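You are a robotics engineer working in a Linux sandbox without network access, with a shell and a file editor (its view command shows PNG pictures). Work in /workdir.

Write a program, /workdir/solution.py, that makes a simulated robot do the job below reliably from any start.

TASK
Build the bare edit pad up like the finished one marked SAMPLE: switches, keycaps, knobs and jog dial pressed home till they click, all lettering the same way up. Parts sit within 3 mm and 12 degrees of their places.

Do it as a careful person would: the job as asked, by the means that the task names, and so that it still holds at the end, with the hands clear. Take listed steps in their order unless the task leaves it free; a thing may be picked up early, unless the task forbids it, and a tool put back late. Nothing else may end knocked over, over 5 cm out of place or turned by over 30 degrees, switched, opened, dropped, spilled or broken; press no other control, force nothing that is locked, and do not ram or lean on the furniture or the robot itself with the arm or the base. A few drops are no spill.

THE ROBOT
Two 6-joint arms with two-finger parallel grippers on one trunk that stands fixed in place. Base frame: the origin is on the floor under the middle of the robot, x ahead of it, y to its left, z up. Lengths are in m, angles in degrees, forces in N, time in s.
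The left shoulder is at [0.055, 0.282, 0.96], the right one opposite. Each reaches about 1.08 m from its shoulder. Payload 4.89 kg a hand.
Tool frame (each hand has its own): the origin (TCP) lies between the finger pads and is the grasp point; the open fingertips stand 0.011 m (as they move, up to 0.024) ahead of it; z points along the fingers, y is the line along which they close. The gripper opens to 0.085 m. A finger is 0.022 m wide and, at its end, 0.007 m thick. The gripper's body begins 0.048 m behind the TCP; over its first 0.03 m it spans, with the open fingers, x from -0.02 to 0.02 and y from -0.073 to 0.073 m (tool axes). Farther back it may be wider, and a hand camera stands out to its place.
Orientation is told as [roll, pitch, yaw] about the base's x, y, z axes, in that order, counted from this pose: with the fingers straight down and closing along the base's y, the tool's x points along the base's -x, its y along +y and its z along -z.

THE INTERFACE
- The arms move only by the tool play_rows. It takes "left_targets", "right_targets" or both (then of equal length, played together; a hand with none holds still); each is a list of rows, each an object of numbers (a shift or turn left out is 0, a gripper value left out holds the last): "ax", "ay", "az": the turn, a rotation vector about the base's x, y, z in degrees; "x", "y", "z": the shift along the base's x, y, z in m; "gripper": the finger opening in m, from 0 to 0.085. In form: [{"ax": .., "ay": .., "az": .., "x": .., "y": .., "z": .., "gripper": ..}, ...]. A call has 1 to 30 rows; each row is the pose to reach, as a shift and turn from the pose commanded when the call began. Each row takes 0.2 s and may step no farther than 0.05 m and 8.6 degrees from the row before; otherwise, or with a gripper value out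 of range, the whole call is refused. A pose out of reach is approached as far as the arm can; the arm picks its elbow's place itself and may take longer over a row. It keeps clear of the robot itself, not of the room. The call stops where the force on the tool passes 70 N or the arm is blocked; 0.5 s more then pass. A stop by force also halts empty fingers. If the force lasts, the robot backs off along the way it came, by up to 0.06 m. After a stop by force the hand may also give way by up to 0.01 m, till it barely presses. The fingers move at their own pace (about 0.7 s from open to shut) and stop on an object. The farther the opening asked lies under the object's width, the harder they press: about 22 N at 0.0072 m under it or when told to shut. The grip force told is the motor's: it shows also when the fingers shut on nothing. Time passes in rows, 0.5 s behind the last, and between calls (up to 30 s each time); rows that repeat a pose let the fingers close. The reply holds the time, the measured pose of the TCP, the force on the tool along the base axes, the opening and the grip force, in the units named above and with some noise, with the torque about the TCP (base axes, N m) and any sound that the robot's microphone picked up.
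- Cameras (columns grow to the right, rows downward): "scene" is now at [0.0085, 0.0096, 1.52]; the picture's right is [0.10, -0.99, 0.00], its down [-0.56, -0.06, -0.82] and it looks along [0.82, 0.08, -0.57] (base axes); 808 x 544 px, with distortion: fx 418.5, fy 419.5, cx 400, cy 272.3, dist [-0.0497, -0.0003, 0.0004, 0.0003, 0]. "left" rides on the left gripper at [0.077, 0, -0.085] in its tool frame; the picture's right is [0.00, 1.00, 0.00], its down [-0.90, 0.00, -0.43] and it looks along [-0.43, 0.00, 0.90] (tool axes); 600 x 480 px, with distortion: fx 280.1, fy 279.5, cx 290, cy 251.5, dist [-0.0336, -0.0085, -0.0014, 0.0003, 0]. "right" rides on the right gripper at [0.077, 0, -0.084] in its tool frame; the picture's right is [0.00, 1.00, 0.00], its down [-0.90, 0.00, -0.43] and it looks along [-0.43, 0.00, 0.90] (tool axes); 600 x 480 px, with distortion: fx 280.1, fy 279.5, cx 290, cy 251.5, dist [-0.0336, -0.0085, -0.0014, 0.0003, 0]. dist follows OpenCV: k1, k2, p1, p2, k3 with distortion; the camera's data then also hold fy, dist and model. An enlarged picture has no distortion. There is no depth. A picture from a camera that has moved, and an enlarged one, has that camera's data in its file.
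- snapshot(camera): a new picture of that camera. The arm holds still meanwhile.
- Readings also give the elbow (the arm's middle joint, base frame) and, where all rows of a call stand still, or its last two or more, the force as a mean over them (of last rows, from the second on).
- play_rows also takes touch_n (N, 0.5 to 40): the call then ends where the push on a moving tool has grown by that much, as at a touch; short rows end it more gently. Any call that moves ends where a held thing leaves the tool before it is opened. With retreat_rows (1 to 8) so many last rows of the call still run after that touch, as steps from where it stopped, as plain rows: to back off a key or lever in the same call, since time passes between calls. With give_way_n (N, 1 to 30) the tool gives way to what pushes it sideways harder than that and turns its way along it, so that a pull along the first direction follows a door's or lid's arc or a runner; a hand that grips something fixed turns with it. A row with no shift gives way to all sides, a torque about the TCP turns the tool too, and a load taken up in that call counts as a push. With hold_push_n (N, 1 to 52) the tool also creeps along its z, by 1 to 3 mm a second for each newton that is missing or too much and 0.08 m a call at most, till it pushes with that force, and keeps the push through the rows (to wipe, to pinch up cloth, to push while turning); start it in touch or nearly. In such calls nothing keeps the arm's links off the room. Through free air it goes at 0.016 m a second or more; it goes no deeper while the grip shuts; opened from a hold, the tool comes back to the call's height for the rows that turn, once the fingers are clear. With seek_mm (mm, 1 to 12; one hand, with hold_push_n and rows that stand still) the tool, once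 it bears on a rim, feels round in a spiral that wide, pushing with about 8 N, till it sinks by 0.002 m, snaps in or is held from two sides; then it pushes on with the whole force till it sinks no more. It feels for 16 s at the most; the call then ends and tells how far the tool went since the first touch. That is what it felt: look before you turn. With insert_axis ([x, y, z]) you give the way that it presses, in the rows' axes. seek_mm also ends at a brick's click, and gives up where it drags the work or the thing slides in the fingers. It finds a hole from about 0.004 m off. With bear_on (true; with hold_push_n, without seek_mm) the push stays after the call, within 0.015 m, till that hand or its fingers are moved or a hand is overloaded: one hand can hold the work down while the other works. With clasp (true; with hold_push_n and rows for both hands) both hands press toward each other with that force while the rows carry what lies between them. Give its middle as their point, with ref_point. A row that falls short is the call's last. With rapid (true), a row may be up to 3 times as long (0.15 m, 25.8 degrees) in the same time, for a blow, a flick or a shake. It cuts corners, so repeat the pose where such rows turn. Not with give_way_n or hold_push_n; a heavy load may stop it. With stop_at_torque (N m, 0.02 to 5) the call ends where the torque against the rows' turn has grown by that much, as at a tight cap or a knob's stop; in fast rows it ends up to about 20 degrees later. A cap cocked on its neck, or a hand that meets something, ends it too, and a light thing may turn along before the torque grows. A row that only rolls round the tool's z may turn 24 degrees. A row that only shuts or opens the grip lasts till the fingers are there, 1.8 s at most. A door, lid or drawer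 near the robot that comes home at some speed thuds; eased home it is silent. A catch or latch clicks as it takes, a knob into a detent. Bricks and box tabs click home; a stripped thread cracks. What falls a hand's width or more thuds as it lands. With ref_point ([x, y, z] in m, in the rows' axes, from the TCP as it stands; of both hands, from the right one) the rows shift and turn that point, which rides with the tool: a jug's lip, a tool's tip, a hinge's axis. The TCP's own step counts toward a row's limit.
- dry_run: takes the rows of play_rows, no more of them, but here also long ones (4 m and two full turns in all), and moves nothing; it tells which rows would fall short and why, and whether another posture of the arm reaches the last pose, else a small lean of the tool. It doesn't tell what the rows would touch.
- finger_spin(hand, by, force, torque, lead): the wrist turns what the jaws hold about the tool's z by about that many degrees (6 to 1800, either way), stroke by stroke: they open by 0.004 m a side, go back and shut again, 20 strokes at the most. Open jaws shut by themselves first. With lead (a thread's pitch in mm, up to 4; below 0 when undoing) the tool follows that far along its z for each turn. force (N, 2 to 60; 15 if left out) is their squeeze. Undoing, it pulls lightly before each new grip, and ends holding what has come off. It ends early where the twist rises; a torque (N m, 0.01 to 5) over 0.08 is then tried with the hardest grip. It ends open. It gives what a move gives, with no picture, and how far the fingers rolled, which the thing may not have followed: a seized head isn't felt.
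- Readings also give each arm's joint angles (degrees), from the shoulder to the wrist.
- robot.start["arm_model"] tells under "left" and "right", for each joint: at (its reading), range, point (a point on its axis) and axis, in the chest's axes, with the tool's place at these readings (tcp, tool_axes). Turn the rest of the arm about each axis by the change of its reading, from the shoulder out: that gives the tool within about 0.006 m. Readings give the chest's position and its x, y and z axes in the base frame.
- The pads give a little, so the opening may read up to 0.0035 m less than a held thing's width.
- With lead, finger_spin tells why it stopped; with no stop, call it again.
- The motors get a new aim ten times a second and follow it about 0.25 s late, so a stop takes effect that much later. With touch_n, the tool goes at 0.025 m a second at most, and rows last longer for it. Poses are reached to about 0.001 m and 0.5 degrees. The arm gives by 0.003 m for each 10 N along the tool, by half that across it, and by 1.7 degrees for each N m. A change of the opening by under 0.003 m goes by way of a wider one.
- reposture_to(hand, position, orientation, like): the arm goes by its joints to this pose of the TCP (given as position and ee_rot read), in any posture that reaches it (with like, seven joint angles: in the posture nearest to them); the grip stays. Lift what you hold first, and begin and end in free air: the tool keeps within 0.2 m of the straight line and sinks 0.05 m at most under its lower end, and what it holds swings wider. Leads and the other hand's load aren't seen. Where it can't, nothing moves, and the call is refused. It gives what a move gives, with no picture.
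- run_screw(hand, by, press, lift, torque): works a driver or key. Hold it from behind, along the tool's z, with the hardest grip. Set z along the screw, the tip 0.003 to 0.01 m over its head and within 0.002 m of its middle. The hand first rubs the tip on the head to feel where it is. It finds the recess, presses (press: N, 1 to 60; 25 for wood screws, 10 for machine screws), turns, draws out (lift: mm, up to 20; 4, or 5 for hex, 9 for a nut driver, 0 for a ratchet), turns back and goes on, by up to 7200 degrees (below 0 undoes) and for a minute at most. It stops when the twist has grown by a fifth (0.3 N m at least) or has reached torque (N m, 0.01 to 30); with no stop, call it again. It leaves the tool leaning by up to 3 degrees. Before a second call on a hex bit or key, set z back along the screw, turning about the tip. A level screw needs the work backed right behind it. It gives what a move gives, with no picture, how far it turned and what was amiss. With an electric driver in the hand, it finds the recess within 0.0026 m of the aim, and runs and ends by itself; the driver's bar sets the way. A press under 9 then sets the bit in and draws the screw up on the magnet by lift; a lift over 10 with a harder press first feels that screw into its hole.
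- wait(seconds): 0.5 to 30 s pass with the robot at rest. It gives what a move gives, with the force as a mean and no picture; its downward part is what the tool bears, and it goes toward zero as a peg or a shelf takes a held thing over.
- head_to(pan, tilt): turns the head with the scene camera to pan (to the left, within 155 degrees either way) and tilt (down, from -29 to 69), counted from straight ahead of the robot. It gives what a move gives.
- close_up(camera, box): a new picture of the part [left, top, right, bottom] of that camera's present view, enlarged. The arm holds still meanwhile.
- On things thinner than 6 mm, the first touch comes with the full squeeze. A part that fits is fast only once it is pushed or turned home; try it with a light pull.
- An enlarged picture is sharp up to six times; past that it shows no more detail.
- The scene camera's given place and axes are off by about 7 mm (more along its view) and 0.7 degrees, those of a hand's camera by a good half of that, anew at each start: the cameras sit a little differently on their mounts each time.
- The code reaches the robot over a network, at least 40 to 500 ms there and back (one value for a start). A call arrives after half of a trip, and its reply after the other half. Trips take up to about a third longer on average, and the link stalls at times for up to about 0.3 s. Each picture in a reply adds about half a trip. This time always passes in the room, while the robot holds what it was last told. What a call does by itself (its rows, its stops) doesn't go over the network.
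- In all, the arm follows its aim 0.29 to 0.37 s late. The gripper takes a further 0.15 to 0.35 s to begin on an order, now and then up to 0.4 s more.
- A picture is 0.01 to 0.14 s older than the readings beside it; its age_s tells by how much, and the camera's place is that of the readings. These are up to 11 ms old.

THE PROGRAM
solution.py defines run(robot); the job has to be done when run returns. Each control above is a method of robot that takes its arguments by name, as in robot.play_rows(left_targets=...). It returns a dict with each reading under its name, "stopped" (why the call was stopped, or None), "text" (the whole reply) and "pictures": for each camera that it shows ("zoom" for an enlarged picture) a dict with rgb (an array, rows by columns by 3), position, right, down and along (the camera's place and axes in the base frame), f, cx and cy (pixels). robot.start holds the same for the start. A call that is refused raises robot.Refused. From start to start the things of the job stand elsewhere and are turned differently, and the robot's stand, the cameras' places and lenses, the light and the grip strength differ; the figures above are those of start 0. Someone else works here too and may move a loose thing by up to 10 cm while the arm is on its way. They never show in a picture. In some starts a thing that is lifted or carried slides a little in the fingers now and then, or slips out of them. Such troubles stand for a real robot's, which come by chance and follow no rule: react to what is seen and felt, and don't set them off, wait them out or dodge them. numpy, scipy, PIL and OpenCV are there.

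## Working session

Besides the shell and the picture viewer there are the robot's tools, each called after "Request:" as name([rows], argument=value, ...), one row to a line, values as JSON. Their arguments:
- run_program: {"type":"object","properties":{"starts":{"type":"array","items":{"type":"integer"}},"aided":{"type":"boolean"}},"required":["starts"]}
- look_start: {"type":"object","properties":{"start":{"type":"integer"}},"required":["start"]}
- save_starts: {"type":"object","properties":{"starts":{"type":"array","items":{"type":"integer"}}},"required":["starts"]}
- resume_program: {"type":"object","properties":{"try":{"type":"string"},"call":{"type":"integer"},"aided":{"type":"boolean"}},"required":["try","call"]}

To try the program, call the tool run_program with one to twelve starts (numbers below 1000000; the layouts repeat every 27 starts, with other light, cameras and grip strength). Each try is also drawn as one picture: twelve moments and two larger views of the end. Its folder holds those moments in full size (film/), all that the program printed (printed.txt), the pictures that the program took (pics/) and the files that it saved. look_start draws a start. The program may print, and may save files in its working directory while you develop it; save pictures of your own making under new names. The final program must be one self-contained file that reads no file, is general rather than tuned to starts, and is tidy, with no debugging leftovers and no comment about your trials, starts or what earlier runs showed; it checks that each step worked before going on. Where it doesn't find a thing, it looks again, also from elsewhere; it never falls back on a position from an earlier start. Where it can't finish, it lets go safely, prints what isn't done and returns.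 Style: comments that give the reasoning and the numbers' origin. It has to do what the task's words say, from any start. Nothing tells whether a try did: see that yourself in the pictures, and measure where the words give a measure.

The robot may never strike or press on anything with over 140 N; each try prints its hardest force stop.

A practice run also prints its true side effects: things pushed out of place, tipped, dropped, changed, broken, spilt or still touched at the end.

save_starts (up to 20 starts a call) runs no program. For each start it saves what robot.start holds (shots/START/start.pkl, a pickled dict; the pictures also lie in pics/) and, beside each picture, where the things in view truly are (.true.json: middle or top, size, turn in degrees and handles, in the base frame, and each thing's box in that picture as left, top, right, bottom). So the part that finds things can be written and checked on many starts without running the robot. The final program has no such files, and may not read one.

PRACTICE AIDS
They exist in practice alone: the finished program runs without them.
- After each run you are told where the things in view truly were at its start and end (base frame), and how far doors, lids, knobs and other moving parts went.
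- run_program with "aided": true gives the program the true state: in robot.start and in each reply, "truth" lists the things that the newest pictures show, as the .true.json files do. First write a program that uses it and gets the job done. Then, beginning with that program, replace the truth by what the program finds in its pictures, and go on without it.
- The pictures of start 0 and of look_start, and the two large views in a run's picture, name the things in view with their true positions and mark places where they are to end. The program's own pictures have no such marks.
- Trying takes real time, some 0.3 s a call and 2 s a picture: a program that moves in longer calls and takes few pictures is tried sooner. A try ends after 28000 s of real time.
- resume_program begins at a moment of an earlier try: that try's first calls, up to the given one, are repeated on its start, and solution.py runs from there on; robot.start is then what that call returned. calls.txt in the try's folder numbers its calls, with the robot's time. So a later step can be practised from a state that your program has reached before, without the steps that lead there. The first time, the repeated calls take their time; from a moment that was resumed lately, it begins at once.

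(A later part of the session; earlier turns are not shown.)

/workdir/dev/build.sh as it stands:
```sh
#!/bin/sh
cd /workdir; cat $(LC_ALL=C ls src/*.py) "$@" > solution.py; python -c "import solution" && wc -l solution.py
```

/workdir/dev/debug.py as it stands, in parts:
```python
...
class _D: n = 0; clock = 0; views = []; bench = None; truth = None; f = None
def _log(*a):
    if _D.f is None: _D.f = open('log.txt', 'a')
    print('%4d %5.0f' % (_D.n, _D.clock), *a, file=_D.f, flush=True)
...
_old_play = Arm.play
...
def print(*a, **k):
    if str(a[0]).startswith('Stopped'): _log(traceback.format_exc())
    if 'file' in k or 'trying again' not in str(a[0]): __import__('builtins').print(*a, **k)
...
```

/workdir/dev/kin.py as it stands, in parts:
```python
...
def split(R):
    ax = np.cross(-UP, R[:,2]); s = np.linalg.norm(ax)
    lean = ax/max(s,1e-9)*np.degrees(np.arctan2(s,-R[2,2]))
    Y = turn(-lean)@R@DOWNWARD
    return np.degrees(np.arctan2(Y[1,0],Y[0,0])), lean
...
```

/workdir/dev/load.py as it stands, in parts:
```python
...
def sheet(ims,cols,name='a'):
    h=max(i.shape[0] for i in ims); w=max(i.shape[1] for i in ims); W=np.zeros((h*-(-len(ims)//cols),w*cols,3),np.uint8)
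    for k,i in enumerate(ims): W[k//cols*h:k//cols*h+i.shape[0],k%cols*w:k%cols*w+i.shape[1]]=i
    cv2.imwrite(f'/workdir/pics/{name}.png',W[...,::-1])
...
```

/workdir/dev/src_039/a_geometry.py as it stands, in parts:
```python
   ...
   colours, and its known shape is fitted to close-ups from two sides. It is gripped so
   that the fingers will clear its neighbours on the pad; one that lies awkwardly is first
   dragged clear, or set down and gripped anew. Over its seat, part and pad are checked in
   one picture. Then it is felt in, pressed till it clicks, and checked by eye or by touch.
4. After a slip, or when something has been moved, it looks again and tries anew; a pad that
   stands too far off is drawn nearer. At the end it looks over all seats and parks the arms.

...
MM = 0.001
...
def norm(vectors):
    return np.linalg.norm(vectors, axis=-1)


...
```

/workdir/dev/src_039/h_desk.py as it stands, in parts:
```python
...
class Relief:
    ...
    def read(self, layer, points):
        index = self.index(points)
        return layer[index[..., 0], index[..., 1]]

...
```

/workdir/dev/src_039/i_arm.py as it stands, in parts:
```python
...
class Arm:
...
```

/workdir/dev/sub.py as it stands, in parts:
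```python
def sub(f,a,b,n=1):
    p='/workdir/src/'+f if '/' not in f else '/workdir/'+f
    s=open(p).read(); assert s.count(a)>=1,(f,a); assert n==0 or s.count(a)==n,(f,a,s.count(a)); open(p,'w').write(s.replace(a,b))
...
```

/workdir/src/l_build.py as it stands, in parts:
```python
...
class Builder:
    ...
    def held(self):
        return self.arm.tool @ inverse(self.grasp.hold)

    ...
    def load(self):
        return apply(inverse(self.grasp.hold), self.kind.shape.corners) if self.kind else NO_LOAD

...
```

```bash
cd /workdir && cat src/j_plan.py
```

```text
# ----------------------------------------------------------------------------
# Choosing grasps, and places to look from. Costs have no unit; as a yardstick,
# setting a part down to grasp it anew costs DETOUR. So a slight drawback is
# weighted at under 1, and what would likely spoil the grasp at over 3.
# ----------------------------------------------------------------------------

DETOUR, HOPELESS = 3.0, 100.0
HOVER = 35 * MM           # from here the camera sees past the fingers what lies under them
OPENING = 7 * MM          # the fingers open by this much more than the part is wide
TIP_CLEARANCE = 1.5 * MM  # over the ground; poses are reached to about 1 mm


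def feasible(cost, plan):
    if not np.isfinite(cost):
        raise Mishap("the hand can't get there")
    return plan


def clash(arm, relief, poses, gap, margin=0.0):
    """A cost for how far the hand would reach into things at each pose. It starts gently, and
    only a deep clash rules a pose out, because the relief is but a limit to what may be there."""
    fingers, rest = (apply_each(poses, points) for points in hand_points(gap))
    # A near miss counts for about a third of a hit.
    tips = sum(weight * ramp(relief.depths(fingers, widening) + margin, 0, 5 * MM)
               for widening, weight in ((0, 80), (2, 30)))
    bulk = sum(weight * ramp(relief.depths(rest, widening) + margin, -8 * MM, 25 * MM)
               for widening, weight in ((2, 9), (10, 3)))
    wrist = 30 * ramp(relief.depths(arm.wrist_points(poses), 10) + margin, -15 * MM, 15 * MM)
    cost = tips.mean(-1) + sum(part.max(-1) + 6 * part.mean(-1) for part in (bulk, wrist))
    return np.where(cost < 35, cost + cost ** 2 / 20, np.inf)


def working_cost(arm, relief, poses, width):
    """The cost of coming straight down to each pose to grip or let go of a part."""
    cost = arm.effort(poses) + arm.effort(pose_of(UP * (HOVER + 5 * MM)) @ poses)
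    possible = np.isfinite(cost)
    cost[possible] += clash(arm, relief, poses[possible], width + OPENING)
    return cost


def within_finger(points, tip, axes):
    """How far points lie inside the outline of a finger's pad."""
    across, _, behind = ((tip - points) @ axes).T
    return np.minimum(behind, FINGER_HALF_WIDTH - abs(across))


def finger_holds(kind, lean, clearances, shifts):
    """(cost, tool's pose in the part's frame) for a hand that leans about the line
    along which it closes, with the fingers off the middle by each shift (mm). They cover
    as much of the flank as they can, yet keep each (tilt of the part, ground clearance)."""
    axes = turn(Y * lean) @ DOWNWARD
    across, _, ahead = axes.T
    half, foot, top = kind.flank
    flank = lattice(np.linspace(-half, half, 13), [0], np.linspace(foot, top, 9)) * MM
    grounds = [(turn(Y * tilt)[2], clearance) for tilt, clearance in clearances]
    for shift in shifts:
        tip = flank.mean(0) + shift * MM * across
        spares = [(tip @ up - FINGER_HALF_WIDTH * abs(across @ up)
                   - (kind.shape.corners @ up).min() - clearance) / -(ahead @ up)
                  for up, clearance in grounds]
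        tip = tip + min(*spares, 12 * MM) * ahead
        cover = ramp(within_finger(flank, tip, axes), 0, 1 * MM).mean()
        if cover > 0.1:
            yield (np.interp(cover, [0.1, 0.55], [9, 0]) + (shift / 6) ** 2,
                   pose_of(tip - fingertip(kind.width) * ahead, axes))


@dataclass(eq=False)
class Grasp:
    cost: float                # of the hold itself, and the least that is to come after it
    arm: Arm
    hold: np.ndarray           # the tool's pose in the part's frame
    lying: np.ndarray = None   # how the part is to lie on a spot; None if it goes to its seat
    outlook: np.ndarray = 0.0  # for each spot, the added cost of going on from there
    span: float = None         # between the fingers, where these don't meet the part squarely


@dataclass
class Drag:
    """The shut fingertips bear on a part and draw it out of a tight or distant place."""
    arm: Arm
    hold: np.ndarray           # the tool's pose in the part's frame
    way: np.ndarray


def seat_poses(pad, seat):
    return np.array([pad @ pose_of(seat.foot, turn(UP * angle))
                     for angle in range(0, 360, seat.kind.symmetry)])


def best_target(kind, grasp, relief, targets, start):
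    """The tool's pose that puts a held part into the cheapest of its possible poses; gives
    (cost, pose). Rolling the wrist from the tool's pose `start` only breaks ties."""
    poses = targets @ grasp.hold
    costs = (working_cost(grasp.arm, relief, poses, kind.width) + grasp.outlook
             + grasp.arm.rolling(poses, start) / 500 + 2 * norm((poses - start)[:, :3, 3]))
    return costs.min(), poses[costs.argmin()]


class GraspPlanner:
    """Finds the grasp that brings a part to its seat, or else to one of the `spots`
    (level poses on the desk), where it can be grasped better. `failed` are poses of
    the tool at which getting hold of a part has gone wrong."""

    def __init__(self, arms, relief, kind, spots, failed):
        self.arms, self.relief, self.kind = arms, relief, kind
        self.spots, self.failed = spots, failed
        self.setting_down = {}  # its cost for each grasp, worked out when needed

    def choose(self, pose, targets):
        """A Grasp or a Drag for the part at `pose`; `targets` are its poses in the seat."""
        seating = self.seating(targets)
        options = seating if tilt_of(pose) < UPRIGHT else []
        if seating and len(self.spots):
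            upright = self.outlook(seating, np.eye(4))
            options = options + self.righting(pose, upright)
            if tilt_of(pose) > UPRIGHT:  # it may have to be laid on its side elsewhere first
                side = self.kind.shape.resting(turn(Y * 90))
                on_side = self.outlook(self.righting(side, upright), side)
                if tilt_of(pose) > 60:
                    options += self.turning(pose, min(tilt_of(pose), 100), on_side)
                # All other grasps take the part's lowest corner for the ground.
                sunk = self.relief.depths(apply(pose, self.kind.shape.corners)).max() > 2 * MM
                plucking = self.plucking(pose, on_side)
                options = plucking if sunk and plucking else options + plucking
        options.sort(key=lambda grasp: grasp.cost)
        plans = [self.cheapest(options, pose)]
        if options and plans[0][0] > options[0].cost + 2 * DETOUR:
            plans += self.dragging(options, pose)
        return feasible(*min(plans, key=lambda pair: pair[0]))

    def seating(self, targets):
        """The ways to hold a part that can press it home."""
        kind, options = self.kind, []
        # A switch sinks into the pad, and the fingers must stay above that.
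        clearance = max(TIP_CLEARANCE, 1.2 * MM - kind.home)
        spins = np.array([spun(np.eye(4), angle) for angle in range(0, 360, kind.grip_step)])
        for lean, arm in itertools.product(range(-36, 37, 3), self.arms):
            for cost, hold in finger_holds(kind, lean, [(0, clearance)], range(-4, 5, 2)):
                poses = targets[0] @ spins @ hold
                costs = working_cost(arm, self.relief, poses, kind.width)
                # On the pad the relief is exact, and a finger on a neighbour stops the press.
                fingers = apply_each(poses, hand_points(kind.width)[0])
                costs[self.relief.depths(fingers).max(-1) > 2 * MM] = np.inf
                if kind.symmetry == kind.grip_step:
                    costs[:] = costs.min()
                costs += cost + (lean / kind.easy_lean) ** 2
                options += [Grasp(each, arm, spin @ hold)
                            for each, spin in zip(costs, spins) if np.isfinite(each)]
        return options

    def outlook(self, options, lying):
        """For each spot, the cost of going on by one of the options if the part lay there."""
        costs = [np.full(len(self.spots), HOPELESS)]
        for arm in self.arms:
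            for grasp in sorted((g for g in options if g.arm is arm), key=lambda g: g.cost)[:16]:
                poses = self.spots @ lying @ grasp.hold
                costs.append(grasp.cost + working_cost(arm, self.relief, poses, self.kind.width))
        return np.min(costs, axis=0)

    def righting(self, pose, outlook):
        """The ways to set a part down upright, or so nearly that it settles on its foot."""
        return [grasp for share in (0, 0.5, 1)
                for grasp in self.turning(pose, share * self.kind.settling, outlook + 2 * share)]

    def turning(self, pose, final_tilt, outlook):
        """The ways to turn a part about the line between the fingers and set it down."""
        kind, options = self.kind, []
        least, outlook = outlook.min(), outlook - outlook.min()
        for angle, slant in itertools.product(range(0, 360, max(kind.grip_step, 30)),
                                              range(-60, 61, 5)):
            frame = spun(np.eye(4), angle)
            up = (pose @ frame)[2, :3]
            tilt = np.degrees(np.arctan2(-up[0], up[2]))
            left, lean = np.copysign(final_tilt, tilt), slant - tilt
            if abs(lean + left) > 60 or abs(up[1]) > 0.7 or abs(left) > abs(tilt) + 3:
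                continue
            axes = turn(frame[:3, 1] * left)
            if final_tilt > 45:  # the outlook holds for a part whose top points along the spot's x
                axes = turn(-UP * heading(axes[:, 2])) @ axes
            lying = kind.shape.resting(axes)
            # The fingers may end a little under the part, which then has that far to fall.
            clearances = [(tilt, TIP_CLEARANCE), (left, -2 * MM)]
            for cost, hold in finger_holds(kind, lean, clearances, range(-8, 9, 2)):
                fingers = apply(lying @ frame @ hold, hand_points(kind.width)[0])
                fall = max(TIP_CLEARANCE - fingers[:, 2].min(), 0)
                cost += (DETOUR + least + fall / (4 * MM) + (up[1] / 0.15) ** 2
                         + (slant ** 2 + (lean + left) ** 2) / 40 ** 2)
                options += [Grasp(cost, arm, frame @ hold, shifted(lying, UP * fall), outlook)
                            for arm in self.arms]
        return options

    def plucking(self, pose, outlook):
        """The ways to lift a part just as it lies, by the 3 to 9 mm of its top that the fingers
        can get at. Where it is narrowest, it is least apt to turn out of them."""
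        shape, options = self.kind.shape, []
        points = apply(pose, shape.edges[:, :3])
        top = points[:, 2].max()
        lying = shape.resting(turn(-UP * heading(pose[:3, 2])) @ pose[:3, :3])
        levels = turn(np.outer(range(0, 360, 10), UP))
        for depth, lean in lattice(np.arange(3, 10, 1.5) * MM, range(-20, 21, 5)):
            across = points[points[:, 2] > top - depth - 2 * MM] @ levels
            spans = np.ptp(across[..., 1], axis=1).round(3)
            for level, middle, span in zip(levels, (across.min(1) + across.max(1)) / 2, spans):
                axes = level @ turn(Y * lean) @ DOWNWARD
                tip = level @ np.r_[middle[:2], top - depth]
                tool = pose_of(tip - fingertip(span) * axes[:, 2], axes)
                fingers = np.vstack([hand_points(gap)[0] for gap in (span, span + OPENING)])
                if self.relief.depths(apply(tool, fingers)).max() < -TIP_CLEARANCE:
                    cost = (2 * DETOUR + outlook.min() + (span - spans.min()) / MM
                            + 4 * ramp(depth, 8 * MM, 3 * MM) + (lean / 15) ** 2)
                    options += [Grasp(cost, arm, inverse(pose) @ tool, lying,
                                      outlook - outlook.min(), span) for arm in self.arms]
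        return options

    def repetition(self, poses):
        """A cost for coming down in a way that has already failed."""
        costs = np.zeros(len(poses))
        for tool in self.failed:
            apart = norm((poses - tool) @ [0, 0, fingertip(0), 1])
            _, closing, ahead = abs((poses * tool)[:, :3, :3].sum(1)).T
            costs += 12 * ramp(apart, 20 * MM, 0) * ramp(closing, 0.8, 1) * ramp(ahead, 0.7, 1)
        return costs

    def gripping(self, options, pose):
        """Each option's cost, together with that of gripping the part at `pose`."""
        starts = pose @ np.reshape([grasp.hold for grasp in options], (-1, 4, 4))
        costs = self.repetition(starts) + [grasp.cost for grasp in options]
        for arm in self.arms:
            these = np.array([grasp.arm is arm for grasp in options], bool)
            costs[these] += (working_cost(arm, self.relief, starts[these], self.kind.width)
                             + norm((starts[these] - arm.aim)[:, :3, 3])
                             + abs(arm.posture(starts[these])[1]) / 1000)
        return costs

    def cheapest(self, options, pose):
        """The best option, with the cost of setting the part down; gives (cost, grasp)."""
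        costs, best = self.gripping(options, pose), (np.inf, None)
        for number in np.argsort(costs):
            cost, grasp = costs[number], options[number]
            if cost >= best[0]:
                break
            if grasp.lying is not None and grasp not in self.setting_down:
                self.setting_down[grasp], _ = best_target(
                    self.kind, grasp, self.relief, self.spots @ grasp.lying, pose @ grasp.hold)
            cost += self.setting_down.get(grasp, 0)
            if cost < best[0]:
                best = cost, grasp
        return best

    def dragging(self, options, pose):
        """(cost, Drag) for straight ways, each with the cost of the grasp at its end."""
        corners = apply(pose, self.kind.shape.corners)
        top = corners[corners[:, 2] > corners[:, 2].max() - 0.8 * MM].mean(0)
        sequels = options[:100] + options[100::len(options) // 300 + 1]
        bearings = [(arm, *pressing_pose(arm, self.relief, top, 30, self.repetition))
                    for arm in self.arms]
        for angle, length in lattice(range(0, 360, 30), (15, 30, 48)):
            way = turn(UP * angle) @ X * length * MM
            stations = np.linspace(0, way, 6)[1:]
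            blocked = ramp(self.relief.depths(corners + stations[:, None]), 2 * MM, 8 * MM)
            onward = (min(self.cheapest(sequels, shifted(pose, way))[0], HOPELESS)
                      + 60 * blocked.mean(1).max() + length / 40 + 2 * DETOUR)
            if self.relief.inland(top + way) > 20 * MM:
                for arm, cost, tool in bearings:
                    poses = np.array([shifted(tool, station) for station in stations])
                    cost += (arm.effort(poses) + clash(arm, self.relief, poses, 0)).max()
                    yield cost + onward, Drag(arm, inverse(pose) @ tool, way)


def pressing_pose(arm, relief, point, easy_lean=10, extra_cost=lambda poses: 0):
    """The best pose for the shut fingertips to bear on a point; gives (cost, pose).
    Where the hand has to lean, they bear with their lower edge."""
    yaws, leans = lattice(range(0, 360, 15), range(-45, 46, 5)).T
    axes = turn(np.outer(yaws, UP)) @ turn(np.outer(leans, Y)) @ DOWNWARD
    edge = -np.sign(leans)[:, None] * (FINGER_HALF_WIDTH - 1 * MM)
    poses = poses_of(point - edge * axes[..., 0] - fingertip(0) * axes[..., 2], axes)
    costs = (arm.effort(poses) + arm.effort(pose_of(UP * HOVER) @ poses) + (leans / easy_lean) ** 2
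             + clash(arm, relief, poses, 0, margin=-1 * MM) + arm.rolling(poses, arm.aim) / 300
             + extra_cost(poses))
    return costs.min(), poses[costs.argmin()]


def viewpoint(arm, relief, point, distance, other_eyes=(), wish=None, along=None):
    """A pose from which the hand's camera sees a point well above the fingers, from
    another side than `other_eyes` and partly `along` an axis; gives (cost, pose). `wish`
    is a yaw and lean to keep near; without it the view is steep and the turn small."""
    outward = unit((point - arm.base) * [1, 1, 0])
    camera = arm.camera.mount[:3, 3]
    sight = unit(np.array([-0.28, 0, 1]))  # in the tool's frame; the fingers begin at -0.55
    yaws, leans, swings, farther = lattice(range(-150, 151, 25), range(-10, 51, 10),
                                           (-15, 0, 15), (1, 1.2, 1.45, 1.8)).T
    axes = (turn(np.outer(leans, np.cross(outward, UP)) + np.outer(swings, outward))
            @ turn(np.outer(yaws + heading(outward), UP)) @ DOWNWARD)
    rays = axes @ sight
    poses = poses_of(point - rays * (distance * farther)[:, None] - axes @ camera, axes)
    costs = arm.effort(poses) + clash(arm, relief, poses, 0.06, margin=20 * MM) + 3 * (farther - 1)
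    on_ray = point - rays[:, None] * np.arange(0.04, 0.16, 0.01)[:, None]
    costs += 3 * (relief.depths(on_ray) > 0).any(1)
    costs[relief.read(relief.unknown, apply_each(poses, hand_points(0.06)[1])).any(1)] = np.inf
    if wish:
        costs += ((yaws - wish[0]) / 40) ** 2 + ((leans - wish[1]) / 20) ** 2 + (swings / 20) ** 2
    else:
        costs += (6 * (1 + rays[:, 2]) + arm.rolling(poses, arm.aim) / 150
                  + (leans ** 2 + swings ** 2) / 50 ** 2)
    if along is not None:
        costs += 10 * ramp(abs(rays @ along), 0.5, 0.1)
    for eye in other_eyes:
        costs += 4 * ramp(norm(rays - unit(point - eye)), 0.45, 0.1)
    return costs.min(), poses[costs.argmin()]
```

```bash
cd /workdir && python - <<'EOF'
exec(open('dev/sub.py').read())
sub('a_geometry.py',
"""   that the fingers will clear its neighbours on the pad; one that lies awkwardly is first
   dragged clear, or set down and gripped anew. Over its seat, part and pad are checked in
   one picture. Then it is felt in, pressed till it clicks, and checked by eye or by touch.
""",
"""   that the fingers will clear its neighbours on the pad; one that lies awkwardly is first
   dragged or lifted clear, or set down and gripped anew. Over its seat, part and pad are
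   checked in one picture. Then it is felt in, pressed till it clicks, and checked by eye
   or by touch.
""")
EOF
cat dev/debug.py | head -80; cat dev/mkresume.py
python dev/mkresume.py runs/040_start173/state.pkl '[n for n in range(19) if n not in (3,11)]' 3; dev/build.sh dev/debug.py dev/exp_resume.py
```

```text
# ==== DEVELOPMENT HOOKS ====
import pickle, time, traceback
np.set_printoptions(suppress=True, precision=1, linewidth=250, legacy='1.25')
class _D: n = 0; clock = 0; views = []; bench = None; truth = None; f = None
def _log(*a):
    if _D.f is None: _D.f = open('log.txt', 'a')
    print('%4d %5.0f' % (_D.n, _D.clock), *a, file=_D.f, flush=True)
class _Proxy:
    def __init__(s, r): s.r = r; s.start = r.start; s.Refused = r.Refused
    def __getattr__(s, name):
        def call(**kw):
            _D.n += 1
            reply = getattr(s.r, name)(**kw)
            _D.clock = reply.get('clock', _D.clock); _D.reply = reply
            if name == 'snapshot' and 'truth' in reply and kw['camera'] != 'scene':
                t = reply['truth']; t = t if isinstance(t, list) else t['things']; _D.truth = _D.truth or set()
                for x in t:
                    if any(w in x['name'] for w in ('key switch', 'keycap', 'small pad', 'jog')):
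                        key = (x['name'], *np.round(np.array(x['centre']) / .003))
                        if key not in _D.truth: _D.truth.add(key); _log('      truth', x['name'], np.array(x['centre']) / MM, x.get('yaw'), x.get('tilt'))
            heard = [l for l in reply['text'].splitlines() if 'heard' in l]
            if (reply['stopped'] and 'seek_mm' not in kw) or heard: _log('   !', name, (reply['stopped'] or '')[:70], heard)
            return reply
        return call
def _p(pose): return 'None' if pose is None else '%s yaw %.1f tilt %.1f' % (pose[:3, 3] / MM, heading(pose[:3, 0]), tilt_of(pose))
def _hook(owner, name, after):
    old = getattr(owner, name) if owner else globals()[name]
    def new(*a, **k):
        t = time.process_time(); r = old(*a, **k); _D.dt = time.process_time() - t
        after(r, *a, **k); return r
    setattr(owner, name, new) if owner else globals().__setitem__(name, new)
def _view(v, cam, picture):
    v.n = _D.n; arm = getattr(cam, 'arm', None); B = getattr(_D, 'builder', None)
    _D.views.append(dict(n=_D.n, name=cam.name, pose=v.pose.copy(), wood=v.wood, focal=v.focal, centre=v.centre, dist=v.dist, tool=arm and arm.tool, gap=arm and arm.gap,
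        hold=B and B.grasp and B.grasp.hold, kind=B and B.kind and B.kind.name, pad=_D.bench and _D.bench.pad, done=_D.bench and [s.done for s in _D.bench.seats]))
_hook(Camera, 'view_of', _view); _hook(HandCamera, 'view_of', _view)
_hook(Bench, '__init__', lambda r, s, *a: setattr(_D, 'bench', s))
_hook(Builder, '__init__', lambda r, s, *a: setattr(_D, 'builder', s))
_hook(None, 'solve_mount', lambda r, s, *a: _log('mount', len(s), r[0][:3, 3] / MM, turn_of(r[0][:3, :3]), _p(r[1]), 'miss %.2f' % (r[2] / MM)))
_hook(Bench, 'read_sample', lambda r, s: _log('sample', _p(s.sample), [x.kind.name[:3] for x in s.seats[8:16]]))
_hook(Bench, 'survey', lambda r, s: _log('survey'))
_old_identify = identify
def identify(views, wanted, kinds, place, *a):
    t = time.process_time(); r = _old_identify(views, wanted, kinds, place, *a); k = r[1]
    if k is None: _log('  id', wanted.name, [v.n for v in views], place / MM, '-> none q 0.00'); return r
    _log('  id', wanted.name, [v.n for v in views], place / MM, '->', k.name, 'q %.2f' % r[0], _p(r[2]), 'cpu %.1f' % (time.process_time() - t),
         *(['%.2f' % np.mean([lettering_match(v, k, spun(r[2], a)) for v in views]) for a in range(0, 360, 90)] if k.lettering is not None else []))
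    return r
_hook(Bench, 'examine', lambda r, s, kind, place: r[1] is None and _log('  nothing', kind.name, place / MM))
def _grasp(g, s, pose, *a):
    t = pose @ g.hold; w = s.kind.width; d = isinstance(g, Drag)
    _log('  grasp', s.kind.name, g.arm.side, 'DRAG %s' % (g.way / MM) if d else 'cost %.1f ' % g.cost + ('seat' if g.lying is None else 'DESK tilt %.0f' % tilt_of(g.lying)) + (' PLUCK %.0f' % (g.span / MM) if g.span else ''), 'slant %.0f' % angle_between(t[:3, 2], -UP), 'lean %.0f' % angle_between(g.hold[:3, 2], -UP), 'tip', apply(g.hold, UP * fingertip(w)) / MM, 'stretch %.3f roll %.0f' % g.arm.posture(t), 'clash %.1f' % clash(g.arm, s.relief, t, 0 if d else w + OPENING), 'cpu %.1f' % _D.dt)
_hook(GraspPlanner, 'choose', _grasp)
_old_settle = Arm.settle
def _settle(s, goal, *a, **k):
    e0 = (s.tool - goal)[:3, 3] / MM; n = _D.n; r = _old_settle(s, goal, *a, **k)
    _log('    settle', e0, '->', (s.tool - goal)[:3, 3] / MM, _D.n - n, 'rot', turn_of(s.tool[:3, :3] @ goal[:3, :3].T)); _D.goal = goal; return r
Arm.settle = _settle
_hook(Builder, 'pick', lambda r, s, kind, *a: _log('  picked', kind.name, 'gap %.1f' % (s.arm.gap / MM)))
_hook(Builder, 'press', lambda r, s: _log('  press', s.kind.name, r, 'end', (s.arm.tool - shifted(_D.goal, -UP * (s.kind.stroke + 3 * MM)))[:3, 3] / MM, (_D.reply['stopped'] or '')[28:75]))
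_hook(Builder, 'push_home', lambda r, s, seat: _log('  push_home', seat.kind.name, r))
_hook(None, 'judged', lambda r, v, *a, **k: setattr(_D, 'j', (r, v[0].n)))
_hook(Builder, 'is_home', lambda r, s, seat, **k: _log('  home', seat.kind.name, r, _D.j[1], 'q %.2f' % _D.j[0][0], _p(inverse(s.bench.pad @ pose_of(seat.foot)) @ _D.j[0][2])))
_old_follow = Bench.follow_pad
def _follow(s, view, *a, **k):
    old = s.pad; t = time.process_time(); r = _old_follow(s, view, *a, **k)
    _log('    pad', view.n, r, '%.2f' % agreement(view, pad_shape(s.seats), s.pad), 'moved', (s.pad - old)[:3, 3] / MM, '%.2f' % wrap(heading(s.pad[:3, 0]) - heading(old[:3, 0])), 'cpu %.1f' % (time.process_time() - t)); return r
Bench.follow_pad = _follow
_old_hold = Builder.check_hold
def _held(s, view):
    old = s.grasp.hold
    try: _old_hold(s, view)
    finally: _log('    held', s.kind.name, view.n, *['%.2f' % agreement(view, s.kind.shape, s.arm.tool @ inverse(h)) for h in (old, s.grasp.hold)], (inverse(s.grasp.hold) - inverse(old))[:3, 3] / MM, 'gap %.1f' % (s.arm.gap / MM))
Builder.check_hold = _held
_hook(Builder, 'set_down', lambda r, s, *a: _log('  set down', r / MM))
_hook(Builder, 'fill', lambda r, s, seat, *a: _log('SEAT', s.bench.seats.index(seat), seat.kind.name, seat.done))
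_hook(Mishap, '__init__', lambda r, s, *a: _log('MISHAP', *a))
_old_play = Arm.play
def _play(s, poses, gap=None, **o):
"""mkresume.py STATE.pkl 'done seat numbers' seat  -> dev/exp_resume.py (hook for resume_program)"""
import sys,base64,zlib
blob=base64.b64encode(zlib.compress(open(sys.argv[1],'rb').read())).decode()
open('/workdir/dev/exp_resume.py','w').write('''
import base64, zlib
DROP_RATE = {'cap': 0}
_ST = pickle.loads(zlib.decompress(base64.b64decode(%r)))
def _pinit(s, r):
    s.r = r; s.Refused = r.Refused; s.start = st = _ST['start']
    for p in st['pictures'].values(): p['rgb'] = np.full(p['rgb'], 90, np.uint8)
_Proxy.__init__ = _pinit
def _bearings(b):
    for c, (c.mount_error, c.wood) in zip((b.head, *[a.camera for a in b.arms]), _ST['cams']): pass
    b.pad, b.sample, b.calibrated = _ST['pad'], _ST['sample'], True
    b.seats = seats_for([keycap(n.split()[0], l) for n, l in _ST['letters']])
    for n in %s: b.seats[n].done = True
    for a in b.arms: a.note(b.robot.r.start); a.aim = a.tool; a.rise(.05); a.move(a.parking)
    b.survey()
Bench.get_bearings = _bearings
Builder.build = lambda s: s.fill(s.bench.seats[%s], [apply(s.bench.pad, s.bench.seats[%s].place)])
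'''%(blob,sys.argv[2],sys.argv[3],sys.argv[3]))
2476 solution.py
```

Request:
resume_program(try="039_start173", call=1212)

```text
start 173: the program ran to its end; ended at 2055 s after 85 calls; force stops 0; side effects: none; picture: runs/042_start173/film.png
truly, at the start (base frame, m): bare edit pad middle [0.895, 0.1, 0.798], turned -90.0 degrees; key switch middle [0.941, 0.432, 0.787], turned -179.0 degrees; rec keycap middle [0.824, -0.044, 0.786], turned -161.0 degrees; key switch middle [0.907, 0.295, 0.787], turned 108.0 degrees; play keycap middle [0.781, 0.125, 0.786], turned -83.0 degrees; key switch middle [0.899, 0.467, 0.787], turned 121.0 degrees; stop keycap middle [0.808, 0.009, 0.786], turned 30.0 degrees; key switch middle [0.992, 0.151, 0.787], turned -71.0 degrees; loop keycap middle [0.777, -0.052, 0.786], turned 142.0 degrees; key switch middle [0.98, 0.329, 0.787], turned 119.0 degrees; undo keycap middle [0.822, -0.108, 0.786], turned -58.0 degrees; key switch middle [0.857, 0.412, 0.787], turned 59.0 degrees; mark keycap middle [0.804, -0.207, 0.786], turned 59.0 degrees; key switch middle [0.905, 0.402, 0.787], turned 173.0 degrees; solo keycap middle [0.796, 0.164, 0.786], turned 63.0 degrees; key switch middle [0.989, 0.058, 0.787], turned -144.0 degrees
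truly, at the end (base frame, m): bare edit pad middle [0.893, 0.095, 0.798], turned -89.0 degrees; rec keycap middle [0.872, 0.169, 0.817], turned -89.0 degrees; play keycap middle [0.873, 0.146, 0.817], turned -89.0 degrees; key switch middle [0.873, 0.123, 0.807], turned -179.0 degrees; stop keycap middle [0.873, 0.123, 0.817], turned -89.0 degrees; key switch middle [0.913, 0.123, 0.807], turned -89.0 degrees; loop keycap middle [0.871, 0.099, 0.81], turned -92.0 degrees; key switch middle [0.933, 0.447, 0.788], turned -180.0 degrees; undo keycap middle [0.912, 0.169, 0.817], turned -89.0 degrees; mark keycap middle [0.913, 0.146, 0.817], turned -89.0 degrees; key switch middle [0.913, 0.1, 0.807], turned -179.0 degrees; solo keycap middle [0.913, 0.123, 0.817], turned -89.0 degrees; save keycap middle [0.804, 0.05, 0.786], turned 91.0 degrees; small pad knob middle [0.923, 0.06, 0.814], turned 163.0 degrees; small pad knob middle [0.923, 0.022, 0.814], turned 107.0 degrees; jog dial middle [0.877, 0.04, 0.814], turned 38.0 degrees
Not done: white keycap
```

```bash
cd /workdir && grep -E "grasp|MISHAP|picked|SEAT|set down|press|home|id " runs/042_start173/log.txt | cut -c1-220; cat runs/042_start173/printed.txt | tail -5
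```

```text
  20  1945   id switch [16, 20] [900.3  91.4 811.2] -> switch q 0.87 [896.2  98.2 811.7] yaw -58.4 tilt 90.0 cpu 1.6
  21  1945   grasp switch left cost 13.1 DESK tilt 90 slant 5 lean 95 tip [ 5.3  0.  10.1] stretch 0.783 roll -46 clash 0.0 cpu 0.6
  31  1966   picked switch gap 15.6
  35  1973   set down [809.3 113.3 787.6]
  43  1981   id switch [39, 43] [809.3 113.3 796.2] -> switch q 0.82 [808.9 120.4 787.6] yaw -89.2 tilt 90.0 cpu 2.5
  43  1981   grasp switch left cost 9.9 DESK tilt 22 slant 35 lean 55 tip [-0.   0.   5.2] stretch 0.776 roll -62 clash 0.0 cpu 0.6
  51  1996   picked switch gap 15.7
  55  2006   set down [809.7 161.1 788.7]
  63  2013   id switch [59, 63] [806.7 162.6 790.2] -> switch q 0.92 [806.4 162.5 779.8] yaw 60.4 tilt 0.0 cpu 1.5
  63  2013   grasp switch left cost 3.2 seat slant 6 lean 6 tip [0.  2.  7.5] stretch 0.712 roll -20 clash 0.0 cpu 0.2
  71  2026   picked switch gap 15.5
  79  2045   press switch True end [0.2 0.1 0. ] ): it sank and bears again, or is held from two
  83  2049   home switch True 83 q 0.93 [-0.2 -0.1  0. ] yaw -0.4 tilt 0.0
  83  2049 SEAT 3 switch True
Not done: white keycap
```

View /workdir/runs/042_start173/film.png

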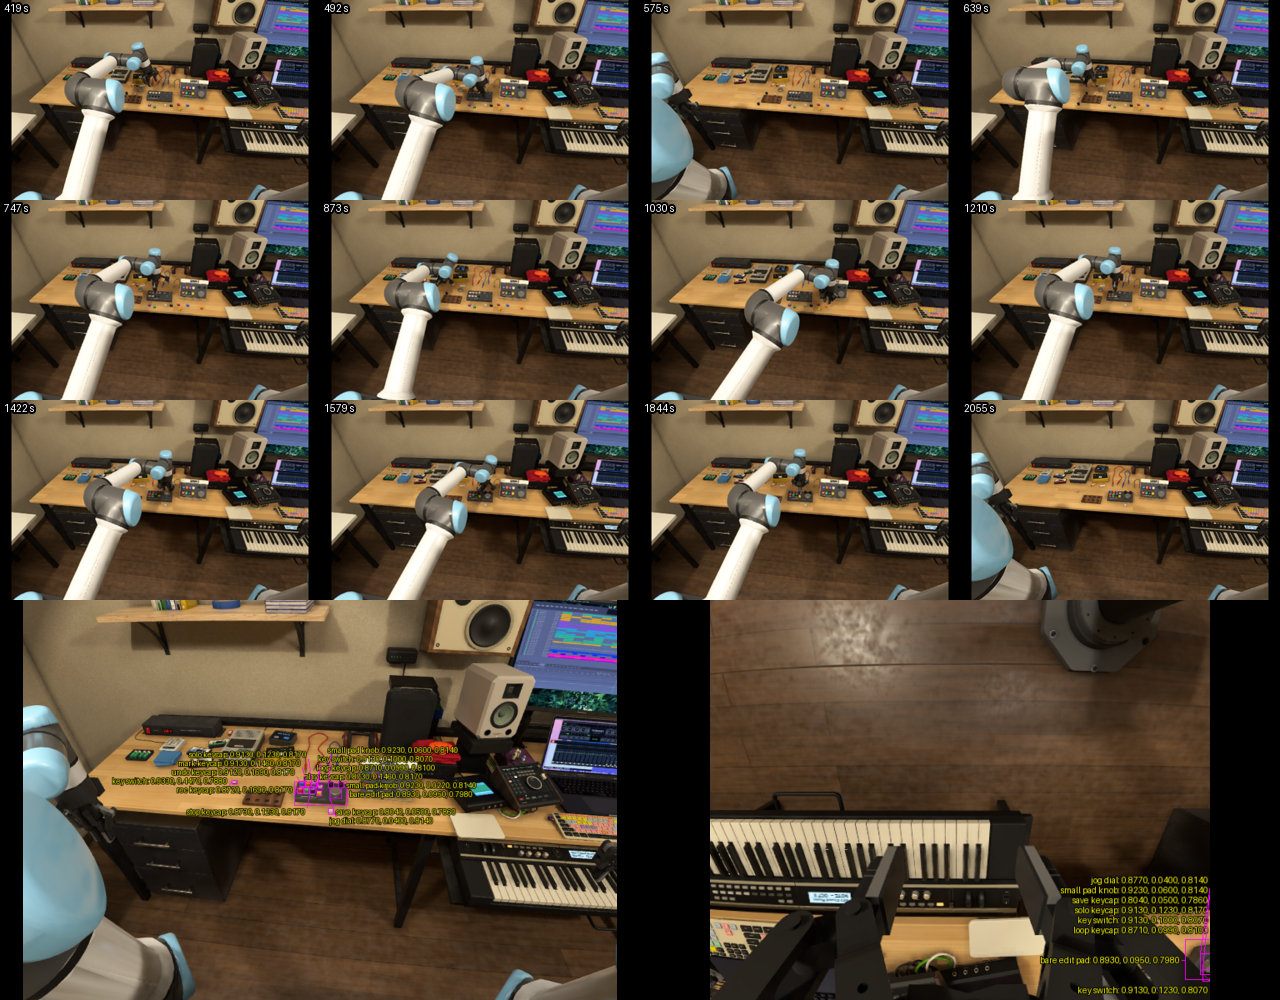

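```bash
cd /workdir && cat dev/tend.py; ls runs/039_start173 runs/042_start173; ls runs/039_start173/pics | tail -30; ls runs/042_start173/pics | head -40; cat runs/039_start173/printed.txt
```

```text
exec(open('/workdir/dev/load.py').read())
# last wide picture of the finished pad in each run
ims=[]
for d in sorted(glob.glob(f'/workdir/runs/{sys.argv[1]}*')):
    fs=sorted(glob.glob(d+'/pics/*.png'),key=lambda f:int(f.split('/')[-1].split('_')[0]))
    f=[f for f in fs if f.endswith(('left.png','right.png'))][-1]
    im=cv2.imread(f)[...,::-1].copy()
    cv2.putText(im,d.split('/')[-1]+' '+f.split('/')[-1],(5,20),0,.6,(0,255,255),2)
    ims.append(cv2.resize(im,None,fx=.75,fy=.75,interpolation=cv2.INTER_AREA))
sheet(ims,4)
runs/039_start173:
calls.txt
film
film.png
pics
printed.txt
solution.py

runs/042_start173:
calls.txt
film
film.png
log.txt
pics
printed.txt
solution.py
views.pkl
945_zoom.json
945_zoom.png
948_left.json
948_left.png
949_zoom.json
949_zoom.png
952_zoom.json
952_zoom.png
962_left.json
962_left.png
966_zoom.json
966_zoom.png
973_zoom.json
973_zoom.png
976_left.json
976_left.png
979_zoom.json
979_zoom.png
982_zoom.json
982_zoom.png
985_zoom.json
985_zoom.png
988_zoom.json
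988_zoom.png
991_zoom.json
991_zoom.png
994_zoom.json
994_zoom.png
997_zoom.json
997_zoom.png
1288_scene.json
1288_scene.png
1289_zoom.json
1289_zoom.png
1290_zoom.json
1290_zoom.png
1291_zoom.json
1291_zoom.png
1292_zoom.json
1292_zoom.png
1293_zoom.json
1293_zoom.png
1294_zoom.json
1294_zoom.png
1297_left.json
1297_left.png
1298_zoom.json
1298_zoom.png
1301_left.json
1301_left.png
1302_zoom.json
1302_zoom.png
1303_left.json
1303_left.png
1306_zoom.json
1306_zoom.png
1320_left.json
1320_left.png
1321_zoom.json
1321_zoom.png
1324_left.json
1324_left.png
1325_zoom.json
1325_zoom.png
1328_zoom.json
1328_zoom.png
1340_left.json
1340_left.png
1341_zoom.json
1341_zoom.png
switch: the arm didn't arrive: stopped in row 2 (left hand): the held thing left the tool; the commanded pose is now the measured one; trying again
switch: the hand was stopped on its way down; trying again
switch: the arm didn't arrive: stopped in row 6 (left hand): the held thing left the tool; the commanded pose is now the measured one; trying again
switch: the hand was stopped on its way down; trying again
switch: a finger rests on something and would jam; trying again
switch: the hand was stopped on its way down; trying again
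switch: a finger rests on something and would jam; trying again
switch: the hand was stopped on its way down; trying again
switch: the hand was stopped on its way down; trying again
switch: a finger rests on something and would jam; trying again
switch: a finger rests on something and would jam; trying again
Not done: switch, white keycap
```

```bash
cd /workdir && cat > /tmp/cmp.py <<'EOF'
exec(open('/workdir/dev/load.py').read())
fs=sorted(glob.glob('/workdir/runs/039_start173/pics/*.png'),key=lambda f:int(f.split('/')[-1].split('_')[0]))
fs=[f for f in fs if int(f.split('/')[-1].split('_')[0])>1100 and f.endswith('left.png')]
gs=sorted(glob.glob('/workdir/runs/042_start173/pics/*.png'),key=lambda f:int(f.split('/')[-1].split('_')[0]))
print([f.split('/')[-1] for f in fs],[f.split('/')[-1] for f in gs])
sel=fs[-3:]+[g for g in gs if g.split('/')[-1] in('1297_left.png','1298_zoom.png','1302_zoom.png')]
ims=[]
for f in sel:
    im=cv2.imread(f)[...,::-1].copy(); im=cv2.resize(im,(600,480))
    cv2.putText(im,f.split('/')[-3][:3]+' '+f.split('/')[-1],(5,20),0,.6,(0,255,255),2); ims.append(im)
sheet(ims,3)
EOF
python /tmp/cmp.py
```

```text
['1107_left.png', '1141_left.png', '1145_left.png', '1147_left.png', '1180_left.png', '1184_left.png', '1188_left.png', '1192_left.png', '1194_left.png', '1209_left.png', '1213_left.png', '1215_left.png', '1228_left.png', '1232_left.png', '1234_left.png', '1246_left.png'] ['1288_scene.png', '1289_zoom.png', '1290_zoom.png', '1291_zoom.png', '1292_zoom.png', '1293_zoom.png', '1294_zoom.png', '1297_left.png', '1298_zoom.png', '1301_left.png', '1302_zoom.png', '1303_left.png', '1306_zoom.png', '1320_left.png', '1321_zoom.png', '1324_left.png', '1325_zoom.png', '1328_zoom.png', '1340_left.png', '1341_zoom.png', '1344_left.png', '1345_zoom.png',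 '1348_zoom.png', '1357_left.png', '1360_zoom.png', '1366_zoom.png']
```

View /workdir/pics/a.png

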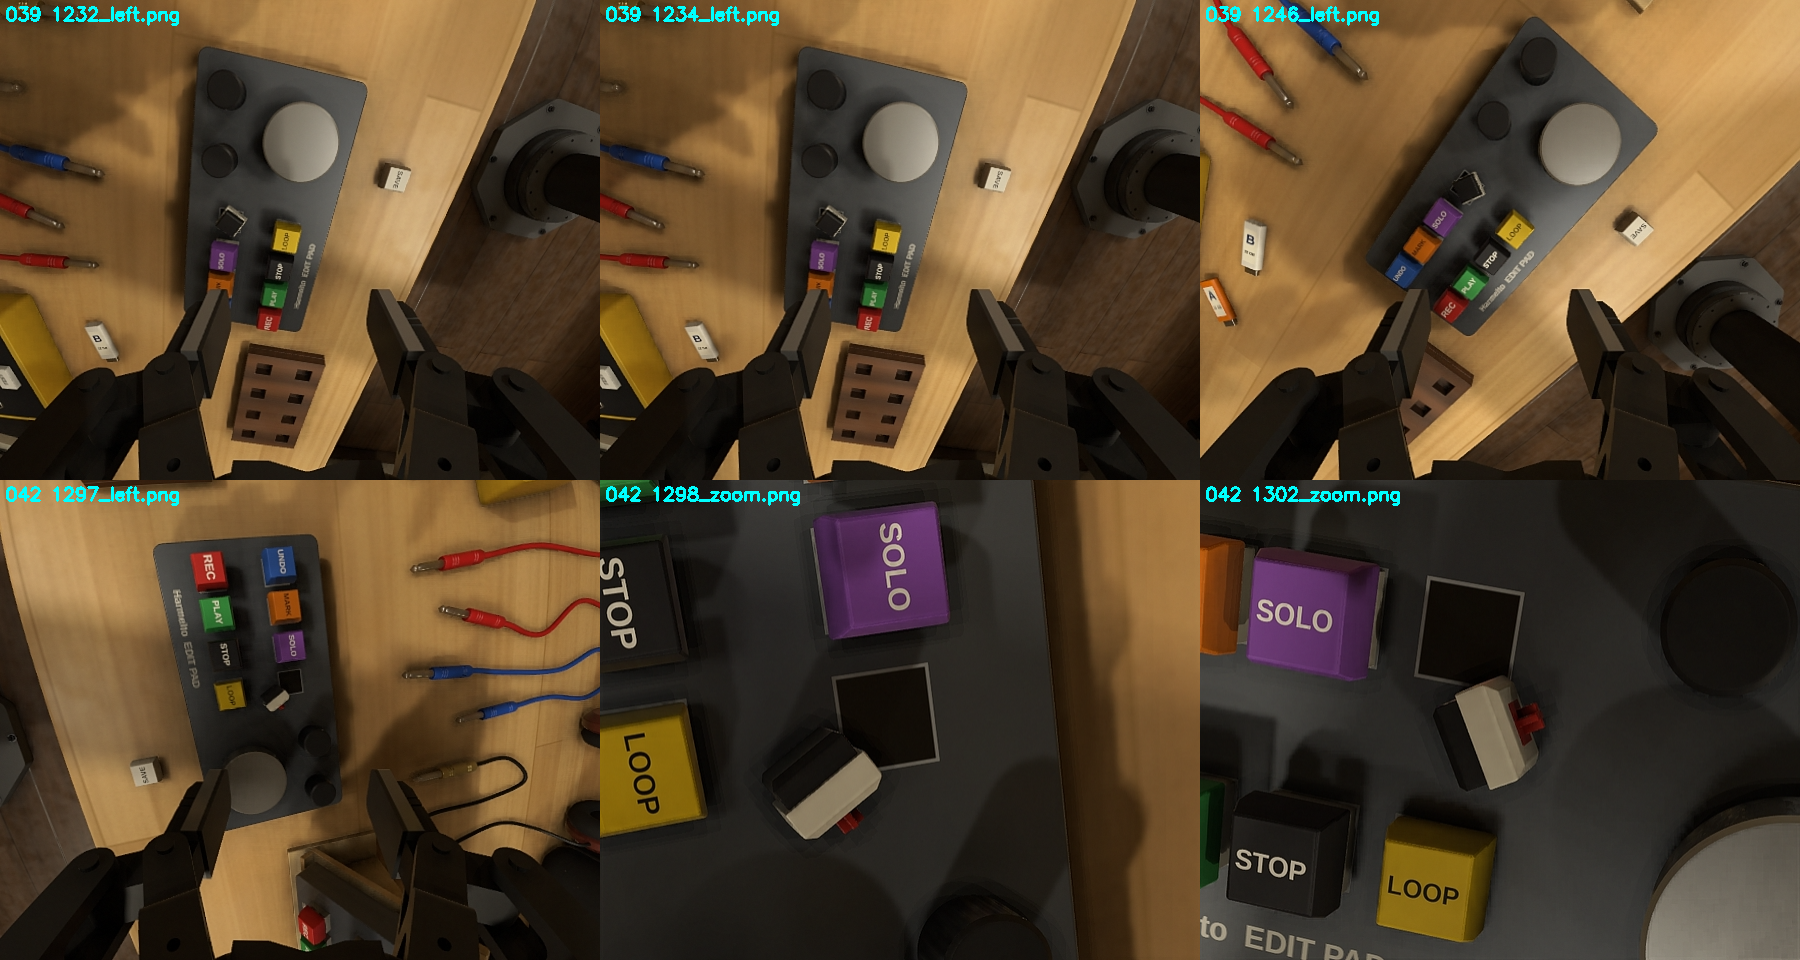

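```bash
cd /workdir && sed -n 80,140p dev/debug.py; dev/build.sh dev/debug.py
```

```text
def _play(s, poses, gap=None, **o):
    B = getattr(_D, 'builder', None)
    if 'truth' in s.robot.start and B and B.kind and len(poses) > 3 and not o and gap is None and norm((poses[0] - poses[-1])[:3, 3]) > .02:
        if not hasattr(_D, 'rng'): _D.rng = np.random.default_rng(int(1e4 * sum(s.robot.start['left_position']))); _D.drops = 0
        if _D.rng.random() < DROP_RATE.get(B.kind.name, DROP_RATE['cap']) and _D.drops < 6:
            _D.drops += 1; k = int(_D.rng.integers(0, len(poses) + 2))
            if k: _old_play(s, poses[:k])
            _old_play(s, (poses + poses[-1:] * 6)[k:k + 4], B.kind.width + .008); r = _old_play(s, [s.aim] * 2, 0)
            _log('FORCED DROP', B.kind.name, B.held[:3, 3] / MM); return {**r, 'stopped': 'left the tool'}
    return _old_play(s, poses, gap, **o)
Arm.play = _play
DROP_RATE = {'switch': .14, 'cap': .14, 'knob': .3, 'jog dial': .4}
def print(*a, **k):
    if str(a[0]).startswith('Stopped'): _log(traceback.format_exc())
    if 'file' in k or 'trying again' not in str(a[0]): __import__('builtins').print(*a, **k)
_run = run
def run(robot):
    t = time.time()
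    try: _run(_Proxy(robot))
    except Exception: _log(traceback.format_exc()); print(traceback.format_exc()[-600:])
    b = _D.bench
    _log('END pad', _p(b.pad), 'real %.0f cpu %.0f' % (time.time() - t, time.process_time()))
    pickle.dump(dict(views=_D.views, letters=[(s.kind.name, s.kind.lettering) for s in b.seats[8:16]], sample=b.sample, desk=b.desk and b.desk.height), open('views.pkl', 'wb'))
2459 solution.py
```

```bash
cd /workdir && cat > dev/exp_paddrop.py <<'EOF'

def _play(s, poses, gap=None, **o):
    B = getattr(_D, 'builder', None)
    if B and B.kind and B.grasp.lying is None and len(poses) > 3 and not o and gap is None and norm((poses[0] - poses[-1])[:2, 3]) > .02 and norm((poses[-1] - B.bench.pad)[:2, 3]) < .09:
        if not hasattr(_D, 'rng'): _D.rng = np.random.default_rng(int(1e4 * sum(s.robot.start['left_position']))); _D.drops = 0
        if _D.rng.random() < {'switch': .35, 'knob': .1, 'jog dial': .1}.get(B.kind.name, .2) and _D.drops < 6:
            _D.drops += 1; k = int(_D.rng.integers(len(poses) - 2, len(poses) + 3))
            if k: _old_play(s, poses[:k])
            _old_play(s, (poses + poses[-1:] * 8)[k:k + 4], B.kind.width + .008); r = _old_play(s, [s.aim] * 2, 0)
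            _log('FORCED DROP', B.kind.name, B.held[:3, 3] / MM); return {**r, 'stopped': 'left the tool'}
    return _old_play(s, poses, gap, **o)
Arm.play = _play
EOF
dev/build.sh dev/debug.py dev/exp_paddrop.py
```

```text
2471 solution.py
```

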